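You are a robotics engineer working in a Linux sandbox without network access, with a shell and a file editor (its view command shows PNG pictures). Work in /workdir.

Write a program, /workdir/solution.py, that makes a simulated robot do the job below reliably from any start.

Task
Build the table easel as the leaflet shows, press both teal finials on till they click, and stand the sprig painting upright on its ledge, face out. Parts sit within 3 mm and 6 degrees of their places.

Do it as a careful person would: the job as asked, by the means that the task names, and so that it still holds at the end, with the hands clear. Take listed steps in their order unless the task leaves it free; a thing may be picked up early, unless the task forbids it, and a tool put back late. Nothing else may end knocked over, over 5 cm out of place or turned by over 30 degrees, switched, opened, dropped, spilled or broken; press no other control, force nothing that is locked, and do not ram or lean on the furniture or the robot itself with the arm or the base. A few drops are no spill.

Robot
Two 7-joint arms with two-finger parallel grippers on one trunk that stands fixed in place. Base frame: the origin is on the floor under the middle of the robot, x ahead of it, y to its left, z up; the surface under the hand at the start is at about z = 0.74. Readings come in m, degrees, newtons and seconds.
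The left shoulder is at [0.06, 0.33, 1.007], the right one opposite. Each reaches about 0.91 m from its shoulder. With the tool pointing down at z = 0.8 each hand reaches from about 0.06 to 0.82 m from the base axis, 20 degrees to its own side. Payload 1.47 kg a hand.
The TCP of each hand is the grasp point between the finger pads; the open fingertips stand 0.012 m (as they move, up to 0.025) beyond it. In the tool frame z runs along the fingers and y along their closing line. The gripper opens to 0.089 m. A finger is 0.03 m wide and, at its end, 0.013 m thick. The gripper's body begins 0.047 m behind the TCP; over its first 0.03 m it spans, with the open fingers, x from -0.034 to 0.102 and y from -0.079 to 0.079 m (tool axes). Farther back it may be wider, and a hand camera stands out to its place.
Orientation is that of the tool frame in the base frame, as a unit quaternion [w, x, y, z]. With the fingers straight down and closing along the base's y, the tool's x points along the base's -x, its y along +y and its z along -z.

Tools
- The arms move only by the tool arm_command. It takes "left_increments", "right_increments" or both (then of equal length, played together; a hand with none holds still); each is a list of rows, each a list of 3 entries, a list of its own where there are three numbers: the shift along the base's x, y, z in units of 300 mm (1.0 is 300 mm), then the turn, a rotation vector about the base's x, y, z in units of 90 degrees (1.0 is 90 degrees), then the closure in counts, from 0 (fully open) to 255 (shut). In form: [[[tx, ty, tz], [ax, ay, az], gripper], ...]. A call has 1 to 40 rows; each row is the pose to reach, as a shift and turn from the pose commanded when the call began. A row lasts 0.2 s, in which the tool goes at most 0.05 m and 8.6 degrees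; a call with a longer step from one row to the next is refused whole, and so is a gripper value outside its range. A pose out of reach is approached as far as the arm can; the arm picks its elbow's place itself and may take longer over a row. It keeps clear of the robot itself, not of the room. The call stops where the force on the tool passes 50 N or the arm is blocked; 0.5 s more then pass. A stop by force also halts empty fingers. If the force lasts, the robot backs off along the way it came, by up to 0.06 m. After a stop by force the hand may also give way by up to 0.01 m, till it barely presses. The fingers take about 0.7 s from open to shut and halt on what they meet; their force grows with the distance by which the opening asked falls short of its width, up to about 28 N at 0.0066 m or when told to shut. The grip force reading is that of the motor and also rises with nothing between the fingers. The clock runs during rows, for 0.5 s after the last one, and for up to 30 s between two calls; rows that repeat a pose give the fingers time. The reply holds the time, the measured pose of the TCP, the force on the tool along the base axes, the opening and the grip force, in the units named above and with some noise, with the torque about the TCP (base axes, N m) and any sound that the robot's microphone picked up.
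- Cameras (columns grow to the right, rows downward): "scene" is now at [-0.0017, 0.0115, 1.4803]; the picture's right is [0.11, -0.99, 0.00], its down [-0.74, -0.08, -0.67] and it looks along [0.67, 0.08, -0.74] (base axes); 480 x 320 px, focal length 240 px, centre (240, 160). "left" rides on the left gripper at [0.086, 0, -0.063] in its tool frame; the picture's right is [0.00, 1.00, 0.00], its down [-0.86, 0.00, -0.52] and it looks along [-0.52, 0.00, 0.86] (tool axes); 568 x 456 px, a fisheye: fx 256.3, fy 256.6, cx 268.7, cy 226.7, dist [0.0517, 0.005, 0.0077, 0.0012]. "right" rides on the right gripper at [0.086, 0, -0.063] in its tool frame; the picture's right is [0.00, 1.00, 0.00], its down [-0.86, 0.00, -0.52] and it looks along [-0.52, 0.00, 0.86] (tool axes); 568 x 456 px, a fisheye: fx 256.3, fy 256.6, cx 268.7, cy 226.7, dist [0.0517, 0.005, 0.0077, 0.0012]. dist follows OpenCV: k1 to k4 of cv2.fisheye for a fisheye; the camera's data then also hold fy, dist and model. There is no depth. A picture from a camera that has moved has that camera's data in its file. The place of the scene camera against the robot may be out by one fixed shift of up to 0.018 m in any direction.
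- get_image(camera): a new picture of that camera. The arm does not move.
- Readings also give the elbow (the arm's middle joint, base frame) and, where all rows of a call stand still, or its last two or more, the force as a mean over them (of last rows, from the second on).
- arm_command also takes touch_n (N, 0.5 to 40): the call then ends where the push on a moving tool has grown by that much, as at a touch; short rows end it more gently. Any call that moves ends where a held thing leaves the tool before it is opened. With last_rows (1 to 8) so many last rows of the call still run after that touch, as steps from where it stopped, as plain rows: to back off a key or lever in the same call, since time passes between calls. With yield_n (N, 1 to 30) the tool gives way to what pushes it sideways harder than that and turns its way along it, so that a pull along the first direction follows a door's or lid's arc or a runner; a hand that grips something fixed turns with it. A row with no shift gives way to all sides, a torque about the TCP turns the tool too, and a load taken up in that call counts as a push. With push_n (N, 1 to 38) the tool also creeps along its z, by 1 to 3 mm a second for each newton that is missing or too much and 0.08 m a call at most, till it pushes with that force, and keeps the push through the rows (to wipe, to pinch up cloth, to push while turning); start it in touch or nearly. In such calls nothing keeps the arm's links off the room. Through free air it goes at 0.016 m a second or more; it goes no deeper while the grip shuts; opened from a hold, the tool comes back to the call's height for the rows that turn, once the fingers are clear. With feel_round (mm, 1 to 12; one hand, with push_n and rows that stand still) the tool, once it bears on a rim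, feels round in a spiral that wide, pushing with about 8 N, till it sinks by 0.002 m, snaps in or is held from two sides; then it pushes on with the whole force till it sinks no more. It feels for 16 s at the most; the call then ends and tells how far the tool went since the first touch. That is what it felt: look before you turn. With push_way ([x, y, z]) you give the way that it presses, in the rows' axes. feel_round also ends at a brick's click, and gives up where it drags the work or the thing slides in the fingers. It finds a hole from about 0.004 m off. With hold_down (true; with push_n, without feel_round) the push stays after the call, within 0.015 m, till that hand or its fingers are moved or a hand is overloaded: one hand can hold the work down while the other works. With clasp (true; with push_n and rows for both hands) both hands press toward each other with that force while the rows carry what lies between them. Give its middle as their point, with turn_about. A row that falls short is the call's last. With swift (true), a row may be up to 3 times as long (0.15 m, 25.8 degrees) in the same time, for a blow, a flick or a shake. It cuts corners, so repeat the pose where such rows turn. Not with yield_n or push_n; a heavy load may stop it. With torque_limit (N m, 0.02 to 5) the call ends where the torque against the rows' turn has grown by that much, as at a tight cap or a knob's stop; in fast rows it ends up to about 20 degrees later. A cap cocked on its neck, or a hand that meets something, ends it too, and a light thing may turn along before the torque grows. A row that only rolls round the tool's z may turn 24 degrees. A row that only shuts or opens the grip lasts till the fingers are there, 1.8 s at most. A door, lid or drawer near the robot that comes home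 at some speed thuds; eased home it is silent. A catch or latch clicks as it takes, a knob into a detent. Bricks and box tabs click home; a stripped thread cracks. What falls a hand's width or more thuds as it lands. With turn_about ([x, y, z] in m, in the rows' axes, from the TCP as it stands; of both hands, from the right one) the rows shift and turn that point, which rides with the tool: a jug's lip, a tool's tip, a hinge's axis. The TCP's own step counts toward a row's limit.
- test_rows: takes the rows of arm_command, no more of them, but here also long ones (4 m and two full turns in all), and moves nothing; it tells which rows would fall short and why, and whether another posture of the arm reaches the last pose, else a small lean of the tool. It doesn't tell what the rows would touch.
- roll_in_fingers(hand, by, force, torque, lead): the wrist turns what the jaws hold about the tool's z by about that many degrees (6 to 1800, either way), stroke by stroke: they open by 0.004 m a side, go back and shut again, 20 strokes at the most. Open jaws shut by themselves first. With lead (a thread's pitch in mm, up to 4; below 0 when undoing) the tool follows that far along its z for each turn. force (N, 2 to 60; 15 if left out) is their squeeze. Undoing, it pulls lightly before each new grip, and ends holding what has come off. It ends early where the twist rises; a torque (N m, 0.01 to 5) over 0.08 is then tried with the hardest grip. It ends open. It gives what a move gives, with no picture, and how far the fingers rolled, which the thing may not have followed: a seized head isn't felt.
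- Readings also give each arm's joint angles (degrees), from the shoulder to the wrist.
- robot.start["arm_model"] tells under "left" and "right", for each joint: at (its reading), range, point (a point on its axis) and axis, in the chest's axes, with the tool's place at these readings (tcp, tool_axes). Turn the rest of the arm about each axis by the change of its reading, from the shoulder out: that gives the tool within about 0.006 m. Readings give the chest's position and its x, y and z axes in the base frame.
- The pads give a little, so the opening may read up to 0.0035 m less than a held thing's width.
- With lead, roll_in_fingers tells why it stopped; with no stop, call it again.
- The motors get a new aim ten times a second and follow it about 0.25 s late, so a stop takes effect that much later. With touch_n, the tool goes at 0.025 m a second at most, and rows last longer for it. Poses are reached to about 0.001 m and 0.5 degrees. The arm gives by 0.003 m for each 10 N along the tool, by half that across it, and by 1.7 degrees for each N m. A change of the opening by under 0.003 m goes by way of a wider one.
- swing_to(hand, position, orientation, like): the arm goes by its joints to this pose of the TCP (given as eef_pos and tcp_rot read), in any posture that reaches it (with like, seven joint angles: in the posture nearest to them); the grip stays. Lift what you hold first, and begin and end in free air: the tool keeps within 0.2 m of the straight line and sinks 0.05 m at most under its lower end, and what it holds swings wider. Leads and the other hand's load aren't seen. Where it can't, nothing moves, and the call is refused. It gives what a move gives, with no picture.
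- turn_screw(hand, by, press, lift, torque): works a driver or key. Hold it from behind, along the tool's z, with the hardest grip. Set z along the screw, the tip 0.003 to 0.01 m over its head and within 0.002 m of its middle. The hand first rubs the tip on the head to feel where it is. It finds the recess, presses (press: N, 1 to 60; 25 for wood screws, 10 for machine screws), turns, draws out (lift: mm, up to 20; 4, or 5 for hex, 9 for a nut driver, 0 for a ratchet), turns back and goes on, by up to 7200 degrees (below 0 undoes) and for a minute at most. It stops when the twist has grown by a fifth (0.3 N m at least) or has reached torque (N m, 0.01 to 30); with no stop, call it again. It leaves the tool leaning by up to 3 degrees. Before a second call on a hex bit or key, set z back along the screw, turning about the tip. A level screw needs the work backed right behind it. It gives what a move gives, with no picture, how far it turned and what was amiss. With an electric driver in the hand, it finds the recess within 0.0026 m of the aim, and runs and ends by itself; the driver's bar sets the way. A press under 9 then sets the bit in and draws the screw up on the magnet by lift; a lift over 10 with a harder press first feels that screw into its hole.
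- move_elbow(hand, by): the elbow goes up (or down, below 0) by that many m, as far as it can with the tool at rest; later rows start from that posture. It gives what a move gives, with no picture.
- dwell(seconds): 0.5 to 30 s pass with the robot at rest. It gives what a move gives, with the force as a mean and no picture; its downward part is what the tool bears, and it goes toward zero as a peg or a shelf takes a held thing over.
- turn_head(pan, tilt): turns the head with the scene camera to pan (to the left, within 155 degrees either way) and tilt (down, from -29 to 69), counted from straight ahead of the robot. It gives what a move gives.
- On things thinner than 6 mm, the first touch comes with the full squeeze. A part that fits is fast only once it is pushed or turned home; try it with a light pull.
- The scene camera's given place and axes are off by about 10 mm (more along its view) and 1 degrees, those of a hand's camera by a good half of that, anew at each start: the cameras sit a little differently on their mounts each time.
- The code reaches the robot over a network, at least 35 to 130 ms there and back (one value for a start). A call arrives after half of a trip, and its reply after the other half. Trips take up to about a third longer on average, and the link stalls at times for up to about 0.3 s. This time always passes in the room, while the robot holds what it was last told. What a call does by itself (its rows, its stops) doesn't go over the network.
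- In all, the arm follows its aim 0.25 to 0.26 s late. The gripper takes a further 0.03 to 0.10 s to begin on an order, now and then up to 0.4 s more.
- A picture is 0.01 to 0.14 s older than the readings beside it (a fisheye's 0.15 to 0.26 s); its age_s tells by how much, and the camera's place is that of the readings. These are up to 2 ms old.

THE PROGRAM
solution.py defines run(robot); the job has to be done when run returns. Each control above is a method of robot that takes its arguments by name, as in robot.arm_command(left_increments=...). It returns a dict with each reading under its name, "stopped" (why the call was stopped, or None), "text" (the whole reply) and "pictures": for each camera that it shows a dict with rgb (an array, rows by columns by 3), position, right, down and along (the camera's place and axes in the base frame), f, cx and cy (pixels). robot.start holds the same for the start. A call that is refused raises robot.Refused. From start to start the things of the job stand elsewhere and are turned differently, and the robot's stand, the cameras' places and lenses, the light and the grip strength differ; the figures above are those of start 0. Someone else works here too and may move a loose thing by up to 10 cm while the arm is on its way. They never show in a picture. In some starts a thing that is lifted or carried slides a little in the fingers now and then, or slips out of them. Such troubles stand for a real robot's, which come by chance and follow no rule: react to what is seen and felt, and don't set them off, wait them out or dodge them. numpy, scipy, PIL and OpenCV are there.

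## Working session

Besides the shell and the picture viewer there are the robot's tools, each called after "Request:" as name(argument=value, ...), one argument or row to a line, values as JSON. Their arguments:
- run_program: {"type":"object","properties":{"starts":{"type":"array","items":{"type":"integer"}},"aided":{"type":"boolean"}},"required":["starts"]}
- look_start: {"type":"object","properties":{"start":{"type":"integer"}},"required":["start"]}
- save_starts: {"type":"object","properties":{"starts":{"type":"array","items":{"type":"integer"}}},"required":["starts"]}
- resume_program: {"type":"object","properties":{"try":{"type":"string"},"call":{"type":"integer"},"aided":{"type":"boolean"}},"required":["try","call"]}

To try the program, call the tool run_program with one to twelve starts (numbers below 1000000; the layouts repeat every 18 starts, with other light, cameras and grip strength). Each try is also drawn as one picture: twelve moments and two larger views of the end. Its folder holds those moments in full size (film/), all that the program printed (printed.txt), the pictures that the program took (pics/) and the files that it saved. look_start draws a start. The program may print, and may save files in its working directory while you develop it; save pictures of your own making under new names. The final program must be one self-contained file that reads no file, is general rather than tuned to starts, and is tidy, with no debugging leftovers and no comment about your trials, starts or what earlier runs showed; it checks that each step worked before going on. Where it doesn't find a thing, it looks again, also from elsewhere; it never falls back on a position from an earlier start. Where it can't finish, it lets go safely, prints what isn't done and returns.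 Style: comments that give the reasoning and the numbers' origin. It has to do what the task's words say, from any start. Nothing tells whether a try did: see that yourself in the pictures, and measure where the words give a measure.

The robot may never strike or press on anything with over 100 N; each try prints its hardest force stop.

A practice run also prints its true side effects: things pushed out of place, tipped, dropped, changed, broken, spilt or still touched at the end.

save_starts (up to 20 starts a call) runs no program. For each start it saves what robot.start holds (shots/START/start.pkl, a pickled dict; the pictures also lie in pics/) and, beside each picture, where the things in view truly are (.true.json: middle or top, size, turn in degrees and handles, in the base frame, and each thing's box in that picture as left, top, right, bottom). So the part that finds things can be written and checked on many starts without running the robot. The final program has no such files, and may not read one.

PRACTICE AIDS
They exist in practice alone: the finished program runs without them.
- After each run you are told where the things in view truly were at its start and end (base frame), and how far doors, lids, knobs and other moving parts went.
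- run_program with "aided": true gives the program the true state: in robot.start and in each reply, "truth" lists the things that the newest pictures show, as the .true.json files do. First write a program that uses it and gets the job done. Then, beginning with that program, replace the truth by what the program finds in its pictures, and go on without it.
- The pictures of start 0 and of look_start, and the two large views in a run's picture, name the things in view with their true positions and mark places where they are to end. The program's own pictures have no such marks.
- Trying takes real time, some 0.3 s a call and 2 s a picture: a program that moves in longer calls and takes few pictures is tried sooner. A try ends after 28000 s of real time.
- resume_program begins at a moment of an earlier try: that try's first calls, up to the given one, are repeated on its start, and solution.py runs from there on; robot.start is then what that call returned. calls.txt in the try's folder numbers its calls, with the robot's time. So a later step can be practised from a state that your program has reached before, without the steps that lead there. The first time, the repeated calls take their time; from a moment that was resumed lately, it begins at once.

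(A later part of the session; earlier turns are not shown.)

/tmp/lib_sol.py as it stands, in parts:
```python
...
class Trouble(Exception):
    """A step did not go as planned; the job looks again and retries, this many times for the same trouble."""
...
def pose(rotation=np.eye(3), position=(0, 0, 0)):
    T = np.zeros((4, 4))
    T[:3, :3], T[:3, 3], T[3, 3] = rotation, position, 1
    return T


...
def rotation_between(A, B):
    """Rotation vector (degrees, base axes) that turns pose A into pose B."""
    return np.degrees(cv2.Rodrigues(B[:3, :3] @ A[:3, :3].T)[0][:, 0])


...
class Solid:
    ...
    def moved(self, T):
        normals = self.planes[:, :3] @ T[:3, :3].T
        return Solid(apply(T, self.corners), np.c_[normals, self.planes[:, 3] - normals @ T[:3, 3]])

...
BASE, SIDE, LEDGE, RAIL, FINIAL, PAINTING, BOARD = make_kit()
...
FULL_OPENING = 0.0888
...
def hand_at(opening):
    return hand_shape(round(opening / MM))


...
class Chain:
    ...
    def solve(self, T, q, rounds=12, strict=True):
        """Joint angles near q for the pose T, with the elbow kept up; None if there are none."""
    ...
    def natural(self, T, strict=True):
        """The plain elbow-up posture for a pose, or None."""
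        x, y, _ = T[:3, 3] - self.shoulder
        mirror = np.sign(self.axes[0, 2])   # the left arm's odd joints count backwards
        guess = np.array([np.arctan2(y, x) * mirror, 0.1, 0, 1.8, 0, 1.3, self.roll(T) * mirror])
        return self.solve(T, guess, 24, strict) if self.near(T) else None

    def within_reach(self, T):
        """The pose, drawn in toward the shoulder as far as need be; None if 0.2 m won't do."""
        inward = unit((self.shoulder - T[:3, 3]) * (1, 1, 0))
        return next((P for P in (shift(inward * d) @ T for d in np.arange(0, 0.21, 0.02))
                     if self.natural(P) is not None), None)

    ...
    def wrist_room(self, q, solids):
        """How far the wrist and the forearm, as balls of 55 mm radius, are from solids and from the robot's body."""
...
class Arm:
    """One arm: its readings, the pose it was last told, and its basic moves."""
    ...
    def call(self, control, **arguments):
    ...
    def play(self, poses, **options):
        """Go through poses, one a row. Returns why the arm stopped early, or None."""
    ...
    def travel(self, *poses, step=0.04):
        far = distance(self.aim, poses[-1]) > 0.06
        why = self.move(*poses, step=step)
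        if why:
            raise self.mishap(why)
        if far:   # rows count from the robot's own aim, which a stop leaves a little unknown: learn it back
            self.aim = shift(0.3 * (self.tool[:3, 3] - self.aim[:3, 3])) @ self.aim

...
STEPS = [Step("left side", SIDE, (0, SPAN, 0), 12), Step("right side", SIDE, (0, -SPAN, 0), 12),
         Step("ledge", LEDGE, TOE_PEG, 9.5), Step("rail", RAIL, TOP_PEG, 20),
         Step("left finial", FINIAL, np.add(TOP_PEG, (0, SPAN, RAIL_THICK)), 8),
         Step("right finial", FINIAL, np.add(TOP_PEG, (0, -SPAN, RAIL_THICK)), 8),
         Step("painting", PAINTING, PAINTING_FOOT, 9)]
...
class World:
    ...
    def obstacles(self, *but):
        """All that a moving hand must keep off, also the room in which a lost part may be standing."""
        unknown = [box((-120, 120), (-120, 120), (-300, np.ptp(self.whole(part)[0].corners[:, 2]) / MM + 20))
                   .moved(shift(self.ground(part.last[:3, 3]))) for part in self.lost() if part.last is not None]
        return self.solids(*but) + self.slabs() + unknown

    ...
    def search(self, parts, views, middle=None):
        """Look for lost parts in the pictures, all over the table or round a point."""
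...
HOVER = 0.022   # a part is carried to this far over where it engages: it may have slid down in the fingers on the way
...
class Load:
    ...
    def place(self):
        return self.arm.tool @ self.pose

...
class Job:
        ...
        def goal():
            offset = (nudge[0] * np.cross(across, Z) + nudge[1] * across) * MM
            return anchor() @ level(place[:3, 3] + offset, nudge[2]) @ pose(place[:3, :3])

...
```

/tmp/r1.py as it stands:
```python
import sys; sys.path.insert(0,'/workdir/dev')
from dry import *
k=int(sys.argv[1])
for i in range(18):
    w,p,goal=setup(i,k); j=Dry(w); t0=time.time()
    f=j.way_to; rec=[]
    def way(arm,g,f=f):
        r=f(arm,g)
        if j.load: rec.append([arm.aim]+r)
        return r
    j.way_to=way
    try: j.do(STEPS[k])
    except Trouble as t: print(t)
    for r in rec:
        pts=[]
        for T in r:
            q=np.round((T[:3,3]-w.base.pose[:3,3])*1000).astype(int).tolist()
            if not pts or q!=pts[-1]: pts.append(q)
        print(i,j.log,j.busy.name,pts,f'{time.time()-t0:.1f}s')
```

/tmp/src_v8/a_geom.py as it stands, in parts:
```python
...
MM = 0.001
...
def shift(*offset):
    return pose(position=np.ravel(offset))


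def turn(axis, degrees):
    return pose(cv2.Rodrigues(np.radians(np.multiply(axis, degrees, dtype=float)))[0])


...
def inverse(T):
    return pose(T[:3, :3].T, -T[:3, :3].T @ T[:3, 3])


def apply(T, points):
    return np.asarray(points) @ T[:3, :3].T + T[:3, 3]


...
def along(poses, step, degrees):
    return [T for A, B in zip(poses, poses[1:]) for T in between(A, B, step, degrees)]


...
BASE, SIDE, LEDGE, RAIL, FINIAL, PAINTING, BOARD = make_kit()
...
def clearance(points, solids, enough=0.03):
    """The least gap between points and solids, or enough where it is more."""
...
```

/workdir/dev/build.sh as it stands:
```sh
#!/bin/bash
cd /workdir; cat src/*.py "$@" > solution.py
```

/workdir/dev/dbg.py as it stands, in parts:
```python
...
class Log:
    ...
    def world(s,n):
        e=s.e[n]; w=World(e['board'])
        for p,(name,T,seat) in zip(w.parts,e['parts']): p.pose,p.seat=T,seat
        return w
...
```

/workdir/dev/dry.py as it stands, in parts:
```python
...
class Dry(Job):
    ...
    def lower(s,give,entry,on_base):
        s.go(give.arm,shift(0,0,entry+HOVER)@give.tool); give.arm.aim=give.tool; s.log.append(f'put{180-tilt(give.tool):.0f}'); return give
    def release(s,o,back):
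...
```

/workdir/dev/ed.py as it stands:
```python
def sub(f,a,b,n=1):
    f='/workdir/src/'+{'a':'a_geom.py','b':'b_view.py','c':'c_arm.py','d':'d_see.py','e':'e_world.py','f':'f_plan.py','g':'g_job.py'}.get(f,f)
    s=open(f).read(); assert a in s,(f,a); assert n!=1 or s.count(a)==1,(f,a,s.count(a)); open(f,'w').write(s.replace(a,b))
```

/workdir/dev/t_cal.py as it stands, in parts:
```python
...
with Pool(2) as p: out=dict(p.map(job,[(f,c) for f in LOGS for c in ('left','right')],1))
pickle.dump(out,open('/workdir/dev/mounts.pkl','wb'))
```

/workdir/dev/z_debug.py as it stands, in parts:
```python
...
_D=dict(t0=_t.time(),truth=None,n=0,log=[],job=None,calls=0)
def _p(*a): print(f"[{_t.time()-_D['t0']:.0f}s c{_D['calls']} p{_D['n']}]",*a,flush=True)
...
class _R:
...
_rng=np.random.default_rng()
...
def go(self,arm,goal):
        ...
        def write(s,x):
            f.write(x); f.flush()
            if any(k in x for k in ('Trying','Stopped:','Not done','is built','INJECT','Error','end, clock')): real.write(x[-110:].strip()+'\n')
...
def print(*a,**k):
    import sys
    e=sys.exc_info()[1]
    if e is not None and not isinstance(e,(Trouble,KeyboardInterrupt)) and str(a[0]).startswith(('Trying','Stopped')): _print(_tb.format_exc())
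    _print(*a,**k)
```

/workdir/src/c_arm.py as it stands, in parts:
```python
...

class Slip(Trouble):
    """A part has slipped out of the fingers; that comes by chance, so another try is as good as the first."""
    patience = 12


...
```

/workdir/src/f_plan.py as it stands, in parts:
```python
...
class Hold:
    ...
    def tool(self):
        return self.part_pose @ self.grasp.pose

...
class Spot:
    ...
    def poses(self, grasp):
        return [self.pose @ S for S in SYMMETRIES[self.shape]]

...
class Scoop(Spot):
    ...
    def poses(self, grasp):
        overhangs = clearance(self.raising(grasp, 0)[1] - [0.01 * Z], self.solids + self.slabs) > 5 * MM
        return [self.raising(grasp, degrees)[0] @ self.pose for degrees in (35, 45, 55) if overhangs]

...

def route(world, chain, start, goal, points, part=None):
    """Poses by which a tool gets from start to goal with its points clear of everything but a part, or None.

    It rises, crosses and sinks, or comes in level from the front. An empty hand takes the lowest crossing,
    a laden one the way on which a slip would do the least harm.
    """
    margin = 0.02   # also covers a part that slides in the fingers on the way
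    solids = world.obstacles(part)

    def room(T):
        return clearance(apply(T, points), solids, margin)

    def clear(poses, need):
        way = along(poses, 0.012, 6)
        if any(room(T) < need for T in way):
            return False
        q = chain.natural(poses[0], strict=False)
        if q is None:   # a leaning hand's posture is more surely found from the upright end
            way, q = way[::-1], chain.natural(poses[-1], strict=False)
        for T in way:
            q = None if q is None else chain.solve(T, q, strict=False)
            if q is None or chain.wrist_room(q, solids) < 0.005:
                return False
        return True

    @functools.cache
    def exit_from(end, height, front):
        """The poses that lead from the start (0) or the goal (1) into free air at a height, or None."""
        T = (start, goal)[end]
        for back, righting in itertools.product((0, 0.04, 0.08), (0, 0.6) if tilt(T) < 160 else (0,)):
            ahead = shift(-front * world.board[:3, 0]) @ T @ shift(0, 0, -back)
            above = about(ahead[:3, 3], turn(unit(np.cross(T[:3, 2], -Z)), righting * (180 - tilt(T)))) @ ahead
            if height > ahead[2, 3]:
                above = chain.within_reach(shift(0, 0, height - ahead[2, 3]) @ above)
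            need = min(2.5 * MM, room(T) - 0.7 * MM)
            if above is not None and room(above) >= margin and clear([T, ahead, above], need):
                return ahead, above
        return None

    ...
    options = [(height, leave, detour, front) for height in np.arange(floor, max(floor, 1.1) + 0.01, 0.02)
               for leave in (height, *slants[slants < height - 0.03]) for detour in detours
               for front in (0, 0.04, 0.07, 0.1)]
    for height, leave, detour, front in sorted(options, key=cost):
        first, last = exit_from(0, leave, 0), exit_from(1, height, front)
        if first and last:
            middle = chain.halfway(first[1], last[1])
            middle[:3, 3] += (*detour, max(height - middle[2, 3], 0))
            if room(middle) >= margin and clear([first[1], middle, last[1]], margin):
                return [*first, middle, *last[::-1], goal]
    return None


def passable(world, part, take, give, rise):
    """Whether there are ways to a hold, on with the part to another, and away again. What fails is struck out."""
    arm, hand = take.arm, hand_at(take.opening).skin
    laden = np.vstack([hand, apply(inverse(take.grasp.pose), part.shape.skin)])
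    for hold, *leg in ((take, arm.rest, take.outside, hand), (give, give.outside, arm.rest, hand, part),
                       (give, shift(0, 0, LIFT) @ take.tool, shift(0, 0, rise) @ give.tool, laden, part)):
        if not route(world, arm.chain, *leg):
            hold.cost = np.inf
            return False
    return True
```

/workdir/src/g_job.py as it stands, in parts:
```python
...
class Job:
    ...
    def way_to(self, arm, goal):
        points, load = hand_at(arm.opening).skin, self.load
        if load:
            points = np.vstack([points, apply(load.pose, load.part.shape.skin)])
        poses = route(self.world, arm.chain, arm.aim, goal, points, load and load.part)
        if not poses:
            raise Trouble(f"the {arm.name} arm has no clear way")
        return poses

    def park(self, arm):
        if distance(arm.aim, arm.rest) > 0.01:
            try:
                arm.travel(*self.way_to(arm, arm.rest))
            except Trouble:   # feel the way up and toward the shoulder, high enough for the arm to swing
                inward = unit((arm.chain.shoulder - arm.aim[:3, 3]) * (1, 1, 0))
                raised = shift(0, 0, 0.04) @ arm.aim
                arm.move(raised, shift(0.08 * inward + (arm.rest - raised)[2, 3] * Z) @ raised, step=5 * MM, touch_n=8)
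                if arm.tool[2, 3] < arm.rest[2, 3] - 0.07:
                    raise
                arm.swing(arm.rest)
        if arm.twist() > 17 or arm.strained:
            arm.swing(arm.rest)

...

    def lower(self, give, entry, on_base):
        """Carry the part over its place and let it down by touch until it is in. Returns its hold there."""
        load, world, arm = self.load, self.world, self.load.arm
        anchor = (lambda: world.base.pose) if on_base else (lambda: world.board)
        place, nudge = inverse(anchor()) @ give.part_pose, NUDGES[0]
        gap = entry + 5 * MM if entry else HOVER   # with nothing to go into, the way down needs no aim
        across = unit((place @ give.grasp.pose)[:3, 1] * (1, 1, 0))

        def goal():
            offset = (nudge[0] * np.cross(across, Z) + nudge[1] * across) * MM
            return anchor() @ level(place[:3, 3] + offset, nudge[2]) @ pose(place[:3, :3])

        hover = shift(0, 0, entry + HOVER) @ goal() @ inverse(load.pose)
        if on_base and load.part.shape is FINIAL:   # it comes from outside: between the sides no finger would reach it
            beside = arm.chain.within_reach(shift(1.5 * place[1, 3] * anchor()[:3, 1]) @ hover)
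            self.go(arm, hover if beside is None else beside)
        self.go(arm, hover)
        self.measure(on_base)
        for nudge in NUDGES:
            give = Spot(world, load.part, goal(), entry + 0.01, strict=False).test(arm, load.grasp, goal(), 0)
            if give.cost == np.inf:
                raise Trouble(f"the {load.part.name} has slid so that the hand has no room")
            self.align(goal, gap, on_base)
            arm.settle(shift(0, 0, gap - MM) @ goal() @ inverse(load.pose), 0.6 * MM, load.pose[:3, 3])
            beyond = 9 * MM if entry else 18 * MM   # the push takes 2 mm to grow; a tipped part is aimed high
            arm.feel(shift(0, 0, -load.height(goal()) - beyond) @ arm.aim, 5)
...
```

```bash
cd /workdir; cat > /tmp/fl.py <<'EOF'
import glob,re,pickle,numpy as np
key={'ledge':'ledge','rail':'p rail','painting':'inting','finial':'finial','side':'l side'}
for f in sorted(glob.glob('/workdir/runs/*/log.txt')):
    L=open(f).read().splitlines(); part=None; base=None
    for i,l in enumerate(L):
        m=re.search(r'^\s+base \[(.*?)\]',l)
        if m and base is None: base=np.array(m.group(1).split(),float)
        m=re.search(r'  pick (\w+)',l)
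        if m: part=m.group(1)
        m=re.search(r'INJECT drop of \w+ .*\[(.*?)\]$',l) or re.search(r'left the tool.*\[(.*?)\]$',l)
        if m and part in('ledge','painting','rail','side') and base is not None:
            p=np.array(m.group(1).split(),float)
            t=next((x for x in L[i:i+40] if 'truth:' in x),'')
            r=re.findall(key[part]+r' \[(.*?)\] y\S+ t(\d+)',t)
            r=[(np.array(a.split(),float)-base,b) for a,b in r]; r=sorted(r,key=lambda x:np.linalg.norm((x[0]-(p-base))[:2]))[:1]
            print(part,f.split('/')[-2],'INJ' if 'INJ' in l else 'nat',(p-base).round(),'->',*[f'{a.round()} t{b}' for a,b in r])
EOF
python3 /tmp/fl.py | sort -s -k1,1
```

```text
ledge 024_start20 nat [ 85. 313.  39.] -> [ 86. 314.  -8.] t0
ledge 024_start20 INJ [ -3.  79. 202.] -> [ 88. 313.  -8.] t0
ledge 024_start20 nat [ 87. 315.  40.] -> [ 88. 313.  -8.] t0
ledge 024_start22 INJ [-32.  -1. 137.] -> [-116.  177. -757.] t155
ledge 024_start24 INJ [ 50.  80. 203.] -> [135. 179.  -7.] t0
ledge 024_start28 INJ [170. 224.  48.] -> [174. 223.  -8.] t0
ledge 045_start54 INJ [-14.  32. 203.] -> [104. 234.  -7.] t0
ledge 045_start54 nat [106. 234.  40.] -> [104. 234.  -7.] t0
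ledge 045_start56 nat [ 44. 202. 220.] -> [ 66. 262.  -6.] t0
ledge 045_start59 INJ [-79.   0.  64.] -> [-83.   3.  -4.] t90
ledge 047_start64 nat [106. 151. 220.] -> [177. 223.  -7.] t0
ledge 048_start67 INJ [-32.   0. 175.] -> [-299.   18. -710.] t155
ledge 048_start68 INJ [-33. -87.  92.] -> [130. 231. -10.] t155
ledge 048_start68 nat [ 86. 161. 217.] -> [130. 231. -10.] t155
ledge 048_start68 nat [135. 374. 200.] -> [133. 373.  -7.] t0
ledge 048_start71 INJ [ 61. 221. 205.] -> [ 98. 318.  -7.] t0
ledge 048_start71 nat [100. 338.  35.] -> [ 98. 318.  -7.] t0
ledge 049_start73 nat [148. 202. 180.] -> [149. 200.  -7.] t0
ledge 049_start77 nat [-95.   3.  79.] -> [-150.   77. -756.] t155
ledge 049_start79 nat [ 34. 344. 200.] -> [ 31. 422. -10.] t90
ledge 049_start81 nat [ -1. 372.  39.] -> [ -1. 372.  -6.] t0
ledge 050_start86 INJ [-32.   0.  64.] -> [-135.  -24.  -13.] t0
ledge 050_start88 INJ [-32.   0.  92.] -> [-33.   1.  33.] t0
ledge 050_start94 INJ [-32.   0. 216.] -> [ -94. -170. -753.] t0
ledge 050_start95 INJ [-47. 247.  62.] -> [-40. 242.  -7.] t0
ledge 050_start95 nat [-61. 349.  39.] -> [ 51. 289.  -7.] t0
painting 031_start34 nat [-111.   -7.  174.] -> [ -35. -127.    6.] t1
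painting 048_start69 INJ [  41. -210.  119.] -> [  29. -205.   50.] t90
painting 048_start71 INJ [-36.   1. 116.] -> [-13.   4.  85.] t73
painting 049_start73 nat [ -54. -109.  195.] -> [ -22. -131.    6.] t1
rail 024_start28 INJ [ 24.   0. 198.] -> [-40.  -3.  49.] t0
rail 024_start29 INJ [ 88.  27. 198.] -> [112.  15. -12.] t180
rail 042_start47 INJ [153.  54.  46.] -> [155.  54. -11.] t0
rail 045_start57 INJ [ 51. 301.  78.] -> [ 35. 302. -11.] t0
rail 045_start58 INJ [ 30. 256. 110.] -> [ 15. 264.  -2.] t8
rail 047_start62 nat [ -68. -130.   40.] -> [ -23. -121.  -11.] t0
rail 048_start66 INJ [ 80. -32. 198.] -> [154. -39. -11.] t0
rail 048_start68 nat [160. 110.  34.] -> [165. 133. -11.] t0
rail 048_start68 INJ [-41. 139. 136.] -> [-48. 127.  -1.] t8
rail 048_start70 nat [146.  31.  40.] -> [147.  32. -11.] t0
rail 048_start71 INJ [ 24.   0. 198.] -> [ 22.  -0. 172.] t21
rail 049_start81 nat [173.  12. 183.] -> [185. -22. -10.] t0
rail 049_start82 nat [115. -18. 218.] -> [130. -22. -11.] t0
rail 050_start88 INJ [ 76.  21. 198.] -> [108.  11. -11.] t180
rail 050_start89 INJ [ 23.   0. 198.] -> [ 24.  -1. 157.] t0
side 024_start19 INJ [  -0. -163.  128.] -> [ 75. -74.   3.] t92
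side 024_start25 INJ [  -0. -142.  128.] -> [ 153. -151.  -11.] t90
side 024_start26 INJ [  0.  42. 113.] -> [ -1. 190.  78.] t0
side 024_start26 INJ [  -1. -116.  127.] -> [  1. -51.   7.] t90
side 024_start28 INJ [ -0. -92. 128.] -> [  8. -51.   6.] t90
side 031_start30 nat [ 22.  44. 183.] -> [115.  73.   2.] t91
side 031_start30 nat [ 34.  77. 100.] -> [  4. -46.   7.] t90
side 031_start30 nat [ 26. -23.  53.] -> [  3. -44.   7.] t90
side 031_start35 nat [ 23.  41. 175.] -> [139. 117.  24.] t94
side 042_start46 INJ [ -0. 116. 111.] -> [ 5. 33.  7.] t90
side 042_start47 INJ [  -0. -190.  127.] -> [  -1. -190.   78.] t0
side 045_start54 INJ [  -0. -190.  148.] -> [  -1. -189.   78.] t0
side 045_start55 INJ [ -2. 190. 148.] -> [ 8. 92.  7.] t89
side 045_start55 INJ [  -1. -128.  123.] -> [ 15. -48.   7.] t90
side 045_start55 nat [  -4. -301.   28.] -> [ -16. -321.  -11.] t90
side 048_start68 INJ [  0.  42. 113.] -> [-14.  42.  87.] t10
side 048_start68 nat [ 25. 108. 202.] -> [-14.  42.  87.] t10
side 048_start68 INJ [ -0. -43. 113.] -> [ -2. -45.  80.] t0
side 048_start70 nat [ 21.  39. 174.] -> [-0. 16.  7.] t90
side 048_start71 INJ [  -0. -141.  136.] -> [-1. 43. 80.] t0
side 048_start71 nat [  1. 191. 344.] -> [-27. 170.   5.] t90
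side 048_start71 nat [-11.  79. 229.] -> [-1. 42. 80.] t0
side 050_start88 nat [  24. -112.  193.] -> [  -1. -190.   78.] t0
```

```bash
cd /workdir; cat > /tmp/e3.py <<'EOF'
import sys; sys.path.insert(0,'/workdir/dev')
from ed import sub
s=open('/workdir/src/f_plan.py').read()
a=s.index('    def clear(poses, need):'); b=s.index('    @functools.cache\n    def exit_from')
s=s[:a]+s[b:]
s=s.replace('''def route(world''','''def is_clear(chain, poses, points, solids, need):
    """Whether an arm can go straight from pose to pose, with the tool's points no nearer to solids than need."""
    way = along(poses, 0.012, 6)
    if any(clearance(apply(T, points), solids) < need for T in way):
        return False
    q = chain.natural(poses[0], strict=False)
    if q is None:   # a leaning hand's posture is more surely found from the upright end
        way, q = way[::-1], chain.natural(poses[-1], strict=False)
    for T in way:
        q = None if q is None else chain.solve(T, q, strict=False)
        if q is None or chain.wrist_room(q, solids) < 0.005:
            return False
    return True


def route(world''')
s=s.replace('''            if above is not None and room(above) >= margin and clear([T, ahead, above], need):
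''','''            if above is not None and room(above) >= margin and is_clear(chain, [T, ahead, above], points, solids, need):
''').replace('''clear([first[1], middle, last[1]], margin)''','''is_clear(chain, [first[1], middle, last[1]], points, solids, margin)''')
s=s.replace('''def passable(''','''def low_lane(world, chain, start, hover, hold, points):
    """Poses by which the ledge, held so in the tool frame, gets to its hover along the easel's front, or None.

    From over the toes it would roll down toes, base and board and off the table. So it passes close over
    the board, tipped back to keep the hand off the sides, and rises only when the hand is between them.
    """
    base, ledge = world.base.pose, next(part for part in world.parts if part.held)
    y = apply(inverse(base) @ start, (0, 0, 0))[1]
    swept = np.vstack([points, apply(hold, LEDGE.skin) + (0, 0, 0.015)])   # it may slide down the pads
    for side, height in itertools.product(np.copysign(0.16, (y, -y)), np.arange(0.01, 0.05, 0.01)):
        lane = [base @ shift(*place) @ turn(Y, lean) @ inverse(hold) for *place, lean in (
            (-0.079, side, height, -15), (-0.079, 0, height, -15), (-0.062, 0, 0.053, -8))]
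        solids = world.obstacles(ledge)
        if is_clear(chain, lane[:2], swept, solids, 6 * MM) and is_clear(chain, lane[1:] + [hover], points, solids, MM):
            way = route(world, chain, start, lane[0], points, ledge)
            if way:
                return way, lane[1:] + [hover]
    return None


def passable(''')
open('/workdir/src/f_plan.py','w').write(s)
EOF
python3 /tmp/e3.py; grep -n "def clearance" -A14 src/a_geom.py; grep -n "def along" -A16 src/a_geom.py
```

```text
331:def clearance(points, solids, enough=0.03):
332-    """The least gap between points and solids, or enough where it is more."""
333-    columns, least = np.ascontiguousarray(points.T), enough
334-    limits = np.reshape([(solid.low, solid.high) for solid in solids], (-1, 2, 3)) + [[-enough], [enough]]
335-    for i in np.flatnonzero(((limits[:, 0] < columns.max(1)) & (limits[:, 1] > columns.min(1))).all(1)):
336-        near = ((columns > limits[i, 0, :, None]) & (columns < limits[i, 1, :, None])).all(0)
337-        if near.any():
338-            least = min(least, solids[i].gap(points[near]).min())
339-    return least
340-
341-
101:def along(poses, step, degrees):
102-    return [T for A, B in zip(poses, poses[1:]) for T in between(A, B, step, degrees)]
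103-
104-
105-# ---------------------------------------------------------------- shapes
106-
107-class Solid:
108-    """A convex body: its corners and its face planes (outward normal, offset)."""
109-
110-    def __init__(self, corners, planes=None):
111-        self.corners = np.asarray(corners, float)
112-        if planes is None:
113-            planes = np.unique(ConvexHull(self.corners).equations.round(7), axis=0)
114-        self.planes = planes
115-        self.low, self.high = self.corners.min(0), self.corners.max(0)
116-
117-    def moved(self, T):
```

```bash
cd /workdir; cat > /tmp/e4.py <<'EOF'
import sys; sys.path.insert(0,'/workdir/dev')
from ed import sub
s=open('/workdir/src/f_plan.py').read()
a=s.index('def low_lane('); b=s.index('def passable(')
s=s[:a]+'''def low_lanes(world, arm, hover, held):
    """Ways by which the ledge, at the pose held in the tool frame, can get to its hover along the easel's front.

    Dropped from over the toes, it would roll down toes, base and board and off the table. So it passes 6 mm
    before the base and close over the board, tipped back to keep the hand off the sides, and rises last.
    """
    base, solids, ledge = world.base.pose, world.obstacles(), apply(held, LEDGE.skin)
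    points = np.vstack([hand_at(arm.opening).skin, ledge])
    sagging = np.vstack([points, ledge + 0.015 * Z])   # it may slide down the pads on the way
    side = np.sign(apply(inverse(base), arm.aim[:3, 3])[1])
    for y, z in itertools.product((0.16 * side, -0.16 * side), (0.01, 0.02, 0.03, 0.04)):
        entry, middle, risen = (base @ shift(place) @ turn(Y, lean) @ inverse(held) for place, lean in (
            ((-0.079, y, z), -15), ((-0.079, 0, z), -15), ((-0.062, 0, 0.053), -8)))
        if (is_clear(arm.chain, [entry, middle], sagging, solids, 6 * MM)
                and is_clear(arm.chain, [middle, risen, hover], points, solids, MM)):
            yield entry, middle, risen, hover


'''+s[b:]
s=s.replace("if any(clearance(apply(T, points), solids) < need for T in way):","if any(clearance(apply(T, points), solids, abs(need) + MM) < need for T in way):")
open('/workdir/src/f_plan.py','w').write(s)
sub('c','''class Slip(Trouble):''','''class NoWay(Trouble):
    """No clear way to a pose was found; the arm has not moved."""


class Slip(Trouble):''')
sub('g','''raise Trouble(f"the {arm.name} arm has no clear way")''','''raise NoWay(f"the {arm.name} arm has no clear way")''')
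sub('g','''        except Trouble:
            if self.load:
                raise
''','''        except NoWay:
            if self.load:
                raise
''')
sub('g','''        hover = shift(0, 0, entry + HOVER) @ goal() @ inverse(load.pose)
        if on_base and load.part.shape is FINIAL:   # it comes from outside: between the sides no finger would reach it
            beside = arm.chain.within_reach(shift(1.5 * place[1, 3] * anchor()[:3, 1]) @ hover)
            self.go(arm, hover if beside is None else beside)
        self.go(arm, hover)
''','''        self.bring(shift(0, 0, entry + HOVER) @ goal() @ inverse(load.pose), on_base)
''')
sub('g','''    def lower(self, give''','''    def bring(self, hover, on_base):
        """Carry the part to its hover, by a way on which it could be taken up again if it fell."""
        load, arm, base = self.load, self.load.arm, self.world.base.pose
        if on_base and load.part.shape is LEDGE:
            for entry, *lane in low_lanes(self.world, arm, hover, load.pose):
                with contextlib.suppress(NoWay):
                    self.go(arm, entry)
                    return arm.travel(*lane, step=0.02)
        if on_base and load.part.shape is FINIAL:   # it comes from outside: between the sides no finger would reach it
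            outward = apply(inverse(base) @ hover, load.pose[:3, 3])[1] * base[:3, 1]
            beside = arm.chain.within_reach(shift(1.5 * outward) @ hover)
            self.go(arm, hover if beside is None else beside)
        self.go(arm, hover)

    def lower(self, give''')
EOF
python3 /tmp/e4.py; python3 - <<'EOF'
s=open('/workdir/dev/dry.py').read()
s=s.replace("s.go(give.arm,shift(0,0,entry+HOVER)@give.tool); give.arm.aim","s.bring(shift(0,0,entry+HOVER)@give.tool,on_base); give.arm.aim")
open('/workdir/dev/dry.py','w').write(s)
EOF
cd dev; (python3 /tmp/r1.py 2 > /tmp/r2.txt) & (python3 /tmp/r1.py 4 > /tmp/r4.txt); wait; cat /tmp/r2.txt /tmp/r4.txt; awk 'length>120{print FILENAME": "FNR}' ../src/*.py
```

```text
0 ['pick0', 'put0'] left [[131, 300, 39], [131, 300, 59], [21, 230, 59], [-90, 160, 59], [-90, 160, 56]] 4.5s
1 ['pick0', 'put0'] left [[148, 202, 39], [148, 202, 59], [-71, 181, 59], [-90, 160, 59], [-90, 160, 56]] 3.6s
2 ['pick0', 'put0'] left [[86, 314, 39], [86, 314, 59], [-2, 237, 59], [-90, 160, 59], [-90, 160, 46]] 3.4s
3 ['pick0', 'put0'] left [[5, 370, 39], [5, 370, 59], [58, 265, 59], [-90, 160, 59], [-90, 160, 46]] 3.3s
4 ['pick0', 'put0'] left [[-120, 323, 39], [-5, 242, 79], [-91, 160, 79], [-91, 160, 51]] 4.1s
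5 ['pick0', 'put0'] left [[-74, 278, 39], [-74, 278, 59], [18, 219, 59], [-90, 160, 59], [-90, 160, 46]] 3.3s
6 ['pick0', 'put0'] left [[168, 85, 39], [168, 85, 79], [39, 262, 63], [-90, 160, 46]] 4.1s
7 ['pick0', 'put0'] left [[37, 367, 39], [37, 367, 59], [-26, 264, 59], [-90, 160, 59], [-90, 160, 46]] 3.3s
8 ['pick0', 'put0'] left [[13, 293, 39], [13, 293, 59], [-43, 226, 72], [-100, 160, 84], [-90, 160, 46]] 3.5s
9 ['pick0', 'put0'] left [[-1, 373, 39], [-1, 373, 59], [55, 266, 59], [-90, 160, 59], [-90, 160, 46]] 3.4s
10 ['pick0', 'put0'] left [[171, 224, 39], [141, 332, 48], [-90, 160, 56]] 3.5s
11 ['pick0', 'put0'] left [[138, 345, 39], [138, 345, 59], [119, 252, 72], [-100, 160, 84], [-90, 160, 46]] 3.8s
12 ['pick0', 'put0'] left [[189, 313, 39], [189, 313, 59], [50, 236, 59], [-90, 160, 59], [-90, 160, 46]] 4.8s
13 ['pick0', 'put0'] left [[105, 225, 39], [105, 225, 59], [108, 332, 59], [-90, 160, 59], [-90, 160, 46]] 4.5s
14 ['pick0', 'put0'] left [[144, 285, 39], [144, 285, 59], [27, 222, 59], [-90, 160, 59], [-90, 160, 46]] 4.5s
15 ['pick0', 'put0'] left [[161, 291, 39], [161, 291, 59], [36, 226, 59], [-90, 160, 59], [-90, 160, 46]] 4.8s
16 ['pick0', 'put0'] left [[59, 350, 39], [59, 350, 59], [-15, 255, 59], [-90, 160, 59], [-90, 160, 46]] 4.0s
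17 ['pick0', 'put0'] left [[91, 295, 39], [91, 295, 59], [1, 228, 59], [-90, 160, 59], [-90, 160, 46]] 3.3s
0 ['pick0', 'put0'] left [[-93, -38, 42], [-93, -38, 82], [-34, 174, 182], [24, 105, 223]] 6.1s
0 ['pick0', 'put0'] left [[24, 105, 223], [24, 74, 223], [24, 42, 223]] 6.1s
1 ['pick0', 'put0'] left [[-61, 128, 42], [-18, 116, 182], [24, 105, 223]] 4.0s
1 ['pick0', 'put0'] left [[24, 105, 223], [24, 74, 223], [24, 42, 223]] 4.0s
2 ['pick0', 'put0'] left [[71, 127, 42], [71, 127, 162], [48, 116, 192], [24, 105, 223]] 3.0s
2 ['pick0', 'put0'] left [[24, 105, 223], [24, 74, 223], [24, 42, 223]] 3.0s
3 ['pick0', 'put0'] right [[-13, 112, 42], [-13, 112, 142], [6, 108, 182], [24, 105, 223]] 7.3s
3 ['pick0', 'put0'] right [[24, 105, 223], [24, 74, 223], [24, 42, 223]] 7.3s
4 ['pick0', 'put0'] left [[65, 262, 42], [45, 184, 132], [24, 105, 223]] 2.4s
4 ['pick0', 'put0'] left [[24, 105, 223], [24, 74, 223], [24, 42, 223]] 2.4s
5 ['pick0', 'put0'] right [[98, -213, 42], [98, -213, 162], [161, -54, 192], [24, 105, 223]] 4.4s
5 ['pick0', 'put0'] right [[24, 105, 223], [24, 74, 223], [24, 42, 223]] 4.4s
6 ['pick0', 'put0'] left [[97, -155, 42], [160, -25, 202], [24, 105, 223]] 5.9s
6 ['pick0', 'put0'] left [[24, 105, 223], [24, 74, 223], [24, 42, 223]] 5.9s
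7 ['pick0', 'put0'] left [[137, 89, 42], [137, 89, 82], [81, 97, 222], [24, 105, 223]] 2.3s
7 ['pick0', 'put0'] left [[24, 105, 223], [24, 74, 223], [24, 42, 223]] 2.3s
8 ['pick0', 'put0'] right [[-114, 4, 39], [-65, 54, 179], [-16, 105, 225], [24, 105, 225]] 4.9s
8 ['pick0', 'put0'] right [[24, 105, 225], [24, 74, 225], [24, 42, 225]] 4.9s
9 ['pick0', 'put0'] right [[-129, 70, 36], [-53, 228, 129], [24, 105, 223]] 4.9s
9 ['pick0', 'put0'] right [[24, 105, 223], [24, 74, 223], [24, 42, 223]] 4.9s
10 ['pick0', 'put0'] right [[-90, 34, 42], [-90, 34, 82], [-60, 63, 152], [-30, 91, 223], [10, 91, 223]] 10.2s
10 ['pick0', 'put0'] right [[10, 91, 223], [17, 67, 223], [24, 42, 223]] 10.2s
11 ['pick0', 'put0'] left [[-22, 238, 42], [-22, 238, 82], [1, 172, 152], [24, 105, 223]] 2.0s
11 ['pick0', 'put0'] left [[24, 105, 223], [24, 74, 223], [24, 42, 223]] 2.0s
12 ['pick0', 'put0'] left [[58, 313, 42], [41, 209, 132], [24, 105, 223]] 1.9s
12 ['pick0', 'put0'] left [[24, 105, 223], [24, 74, 223], [24, 42, 223]] 1.9s
13 ['pick12', 'put12'] left [[96, -11, 45], [105, -13, 84], [164, 46, 185], [24, 104, 225]] 7.8s
13 ['pick12', 'put12'] left [[24, 104, 225], [24, 73, 225], [24, 41, 225]] 7.8s
14 ['pick0', 'put0'] left [[30, 230, 42], [30, 230, 82], [27, 168, 182], [24, 105, 223]] 7.5s
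14 ['pick0', 'put0'] left [[24, 105, 223], [24, 74, 223], [24, 42, 223]] 7.5s
15 ['pick0', 'put0'] left [[120, 170, 42], [120, 170, 102], [72, 138, 162], [24, 105, 223]] 1.3s
15 ['pick0', 'put0'] left [[24, 105, 223], [24, 74, 223], [24, 42, 223]] 1.3s
16 ['pick0', 'put0'] left [[-56, -116, 42], [-56, -116, 222], [84, -5, 222], [24, 105, 223]] 4.5s
16 ['pick0', 'put0'] left [[24, 105, 223], [24, 74, 223], [24, 42, 223]] 4.5s
17 ['pick0', 'put0'] left [[-114, 51, 39], [-114, 51, 139], [-65, 78, 182], [-16, 105, 225], [24, 105, 225]] 3.8s
17 ['pick0', 'put0'] left [[24, 105, 225], [24, 74, 225], [24, 42, 225]] 3.8s
```

```bash
cd /workdir; cat > /tmp/cfg.py <<'EOF'
_D['cap']=1700
_D['drops']=dict(ledge=0.25)
_tr=Arm.travel
def travel(arm,*poses,step=0.04):
    l=_D['job'].load
    if l and l.part.shape is LEDGE and len(poses)==3 and step==0.02 and getattr(l.part,'lane',0)<2:
        l.part.lane=getattr(l.part,'lane',0)+1
        rows=along([arm.aim,*poses],0.02,5); k=int(_rng.integers(4,len(rows)-1)); n=len(rows); rows=(rows+rows[-1:]*3)[:k+3]; wide=int(255*(1-(l.width+0.006)/FULL_OPENING))
        _p(f'INJECT drop of {l.part.name} at row {k}/{n}',apply(rows[k-1]@l.pose,l.part.shape.middle)*1000)
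        inc=[[((T[:3,3]-arm.aim[:3,3])/0.3).tolist(),(rotation_between(arm.aim,T)/90).tolist(),255 if i<k else wide] for i,T in enumerate(rows)]
        rep=arm.call('arm_command',**{arm.name+'_increments':inc}); arm.aim=arm.tool if rep['stopped'] else rows[-1]; arm.play([arm.aim]*3)
        raise Slip('injected drop')
    _tr(arm,*poses,step=step)
Arm.travel=travel
del STEPS[3:]
_build=Job.build
def build(self):
    self.world.painting.seat0=None
    try: _build(self)
    except Exception as e: print('Stopped: end',e)
Job.build=build
EOF
dev/build.sh dev/z_debug.py /tmp/cfg.py
```

```text
(no output)
```

```bash
cd /workdir; python3 - <<'EOF'
s=open('/tmp/cfg.py').read(); s=s[:s.index('del STEPS')]+'''_do=Job.do
def do(self,step):
    if step is STEPS[3]: raise KeyboardInterrupt('ledge done')
    _do(self,step)
Job.do=do
'''
open('/tmp/cfg.py','w').write(s)
EOF
dev/build.sh dev/z_debug.py /tmp/cfg.py; python3 -c "import ast;ast.parse(open('solution.py').read())"
```

```text
(no output)
```

Request:
run_program(
  starts=[90,91,112,113,96,98],
  aided=true,
)

```text
start 90: the program ran to its end; ended at 692 s after 226 calls; force stops 0; side effects: te knob1 on the floor; picture: runs/051_start90/film.png
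truly, at the start (base frame, m): easel side middle [0.582, 0.29, 0.841], turned -90.0 degrees; easel side middle [0.582, -0.09, 0.841], turned -90.0 degrees; easel ledge middle [0.713, 0.4, 0.756], turned 65.0 degrees; easel top rail middle [0.713, -0.035, 0.752], turned 69.0 degrees; sprig painting middle [0.717, -0.18, 0.801], turned -90.0 degrees; teal finial middle [0.758, 0.296, 0.757], turned -90.0 degrees; teal finial middle [0.489, 0.062, 0.757], turned -92.0 degrees; red t-shirt middle [0.612, -0.65, 0.742]; easel base middle [0.582, 0.1, 0.755], turned -90.0 degrees
truly, at the end (base frame, m): easel side middle [0.582, 0.142, 0.843], turned -90.0 degrees; easel side middle [0.582, 0.058, 0.843], turned -90.0 degrees; easel ledge middle [0.55, 0.1, 0.796], turned -90.0 degrees; easel top rail middle [0.713, -0.035, 0.752], turned 70.0 degrees; sprig painting middle [0.717, -0.18, 0.801], turned -90.0 degrees; teal finial middle [0.758, 0.296, 0.757], turned -90.0 degrees; teal finial middle [0.224, 0.034, 0.013], turned -6.0 degrees; easel base middle [0.582, 0.1, 0.755], turned -90.0 degrees; blue project board middle [0.642, 0.1, 0.754], turned -90.0 degrees; table easel leaflet middle [0.912, 0.1, 0.873], turned -90.0 degrees
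INJECT drop of ledge at row 9/13
Trying again: injected drop.
Trying again: the ledge had to be pushed.
INJECT drop of ledge at row 17/20
Trying again: injected drop.
end, clock

start 91: the program ran to its end; ended at 956 s after 302 calls; force stops 0; side effects: none; picture: runs/051_start91/film.png
truly, at the start (base frame, m): easel side middle [0.532, 0.29, 0.841], turned -90.0 degrees; easel side middle [0.532, -0.09, 0.841], turned -90.0 degrees; easel ledge middle [0.68, 0.302, 0.756], turned 34.0 degrees; easel top rail middle [0.7, 0.168, 0.752], turned -94.0 degrees; sprig painting middle [0.667, -0.18, 0.801], turned -90.0 degrees; teal finial middle [0.471, 0.228, 0.757], turned 158.0 degrees; teal finial middle [0.724, -0.005, 0.757], turned -130.0 degrees; red t-shirt middle [0.562, -0.65, 0.742]; easel base middle [0.532, 0.1, 0.755], turned -90.0 degrees; blue project board middle [0.592, 0.1, 0.754], turned -90.0 degrees
truly, at the end (base frame, m): easel side middle [0.532, 0.142, 0.843], turned -90.0 degrees; easel side middle [0.532, 0.058, 0.843], turned -90.0 degrees; easel ledge middle [0.499, 0.101, 0.796], turned -90.0 degrees; easel top rail middle [0.7, 0.168, 0.752], turned -94.0 degrees; sprig painting middle [0.667, -0.18, 0.801], turned -90.0 degrees; teal finial middle [0.471, 0.228, 0.757], turned 158.0 degrees; teal finial middle [0.724, -0.005, 0.757], turned -130.0 degrees; easel base middle [0.532, 0.1, 0.755], turned -90.0 degrees; blue project board middle [0.592, 0.1, 0.754], turned -90.0 degrees; table easel leaflet middle [0.862, 0.1, 0.873], turned -90.0 degrees
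INJECT drop of ledge at row 17/20
Trying again: injected drop.
INJECT drop of ledge at row 7/12
Trying again: injected drop.
Trying again: the ledge had to be pushed.
Trying again: the ledge had to be pushed.
INJECT drop of ledge at row 4/13
Trying again: injected drop.
end, clock

start 112: the program ran to its end; ended at 741 s after 263 calls; force stops 0; side effects: none; picture: runs/051_start112/film.png
truly, at the start (base frame, m): easel side middle [0.431, 0.14, 0.841], turned -90.0 degrees; easel side middle [0.432, -0.24, 0.841], turned -90.0 degrees; easel ledge middle [0.312, 0.273, 0.75], turned 89.0 degrees; easel top rail middle [0.628, 0.192, 0.752], turned 97.0 degrees; sprig painting middle [0.567, -0.33, 0.801], turned -90.0 degrees; teal finial middle [0.497, 0.212, 0.757], turned -106.0 degrees; teal finial middle [0.352, -0.385, 0.757], turned 23.0 degrees; easel base middle [0.432, -0.05, 0.755], turned -90.0 degrees; blue project board middle [0.492, -0.05, 0.754], turned -90.0 degrees; table easel leaflet middle [0.767, -0.057, 0.873], turned -90.0 degrees
truly, at the end (base frame, m): easel side middle [0.431, -0.008, 0.843], turned -90.0 degrees; easel side middle [0.431, -0.092, 0.843], turned -90.0 degrees; easel ledge middle [0.399, -0.05, 0.796], turned -90.0 degrees; easel top rail middle [0.628, 0.192, 0.752], turned 97.0 degrees; sprig painting middle [0.567, -0.33, 0.801], turned -90.0 degrees; teal finial middle [0.497, 0.212, 0.757], turned -106.0 degrees; teal finial middle [0.352, -0.385, 0.757], turned 23.0 degrees; easel base middle [0.432, -0.05, 0.755], turned -90.0 degrees; blue project board middle [0.492, -0.05, 0.754], turned -90.0 degrees; table easel leaflet middle [0.767, -0.057, 0.873], turned -90.0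 degrees
INJECT drop of ledge at row 6/14
Trying again: injected drop.
INJECT drop of ledge at row 5/13
Trying again: injected drop.
INJECT drop of ledge at row 16/19
Trying again: injected drop.
Trying again: the part slipped out.
end, clock

start 113: the program ran to its end; ended at 696 s after 235 calls; force stops 0; side effects: none; picture: runs/051_start113/film.png
truly, at the start (base frame, m): easel side middle [0.531, 0.19, 0.841], turned -90.0 degrees; easel side middle [0.532, -0.19, 0.841], turned -90.0 degrees; easel ledge middle [0.458, 0.278, 0.756], turned 26.0 degrees; easel top rail middle [0.671, -0.051, 0.752], turned 36.0 degrees; sprig painting middle [0.667, -0.28, 0.801], turned -90.0 degrees; teal finial middle [0.735, 0.24, 0.757], turned 11.0 degrees; teal finial middle [0.63, -0.213, 0.757], turned 28.0 degrees; easel base middle [0.532, 0.0, 0.755], turned -90.0 degrees; blue project board middle [0.592, 0.0, 0.754], turned -90.0 degrees
truly, at the end (base frame, m): easel side middle [0.531, 0.042, 0.843], turned -90.0 degrees; easel side middle [0.532, -0.042, 0.843], turned -89.0 degrees; easel ledge middle [0.5, 0.0, 0.796], turned -90.0 degrees; easel top rail middle [0.671, -0.051, 0.752], turned 36.0 degrees; sprig painting middle [0.667, -0.28, 0.801], turned -90.0 degrees; teal finial middle [0.735, 0.24, 0.757], turned 11.0 degrees; easel base middle [0.532, 0.0, 0.755], turned -90.0 degrees; blue project board middle [0.592, 0.0, 0.754], turned -90.0 degrees; table easel leaflet middle [0.862, 0.0, 0.873], turned -90.0 degrees
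INJECT drop of ledge at row 5/12
Trying again: injected drop.
INJECT drop of ledge at row 10/12
Trying again: injected drop.
end, clock

start 96: the program ran to its end; ended at 508 s after 187 calls; force stops 0; side effects: none; picture: runs/051_start96/film.png
truly, at the start (base frame, m): easel side middle [0.481, 0.29, 0.841], turned -90.0 degrees; easel side middle [0.482, -0.09, 0.841], turned -90.0 degrees; easel ledge middle [0.65, 0.186, 0.756], turned 98.0 degrees; easel top rail middle [0.348, 0.164, 0.746], turned 87.0 degrees; sprig painting middle [0.617, -0.18, 0.801], turned -90.0 degrees; teal finial middle [0.349, 0.35, 0.751], turned 33.0 degrees; teal finial middle [0.579, -0.055, 0.757], turned -24.0 degrees; easel base middle [0.482, 0.1, 0.755], turned -90.0 degrees; blue project board middle [0.542, 0.1, 0.754], turned -90.0 degrees
truly, at the end (base frame, m): easel side middle [0.482, 0.142, 0.843], turned -90.0 degrees; easel side middle [0.482, 0.058, 0.843], turned -90.0 degrees; easel ledge middle [0.45, 0.1, 0.796], turned -90.0 degrees; easel top rail middle [0.345, 0.165, 0.746], turned 90.0 degrees; sprig painting middle [0.617, -0.18, 0.801], turned -90.0 degrees; teal finial middle [0.349, 0.35, 0.751], turned 33.0 degrees; teal finial middle [0.579, -0.055, 0.757], turned -24.0 degrees; easel base middle [0.482, 0.1, 0.755], turned -90.0 degrees; blue project board middle [0.542, 0.1, 0.754], turned -90.0 degrees; table easel leaflet middle [0.812, 0.1, 0.873], turned -90.0 degrees
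INJECT drop of ledge at row 4/13
Trying again: injected drop.
INJECT drop of ledge at row 4/12
Trying again: injected drop.
end, clock

start 98: the program ran to its end; ended at 870 s after 294 calls; force stops 0; side effects: none; picture: runs/051_start98/film.png
truly, at the start (base frame, m): easel side middle [0.432, 0.29, 0.841], turned -90.0 degrees; easel side middle [0.432, -0.09, 0.841], turned -90.0 degrees; easel ledge middle [0.445, 0.393, 0.756], turned -17.0 degrees; easel top rail middle [0.411, -0.02, 0.752], turned -168.0 degrees; sprig painting middle [0.567, -0.18, 0.801], turned -90.0 degrees; teal finial middle [0.318, 0.104, 0.751], turned 18.0 degrees; teal finial middle [0.431, -0.176, 0.757], turned 168.0 degrees; easel base middle [0.432, 0.1, 0.755], turned -90.0 degrees; blue project board middle [0.492, 0.1, 0.754], turned -90.0 degrees; table easel leaflet middle [0.762, 0.1, 0.873], turned -90.0 degrees
truly, at the end (base frame, m): easel side middle [0.432, 0.142, 0.843], turned -91.0 degrees; easel side middle [0.432, 0.058, 0.843], turned -90.0 degrees; easel ledge middle [0.4, 0.101, 0.796], turned -90.0 degrees; easel top rail middle [0.411, -0.02, 0.752], turned -168.0 degrees; sprig painting middle [0.567, -0.18, 0.801], turned -90.0 degrees; teal finial middle [0.431, -0.176, 0.757], turned 168.0 degrees; easel base middle [0.432, 0.1, 0.755], turned -90.0 degrees; blue project board middle [0.492, 0.1, 0.754], turned -90.0 degrees; table easel leaflet middle [0.762, 0.1, 0.873], turned -90.0 degrees; red t-shirt middle [0.462, -0.65, 0.742]
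INJECT drop of ledge at row 8/13
Trying again: injected drop.
Trying again: the ledge had to be pushed.
INJECT drop of ledge at row 10/12
Trying again: injected drop.
INJECT drop of ledge at row 19/22
Trying again: injected drop.
end, clock
```

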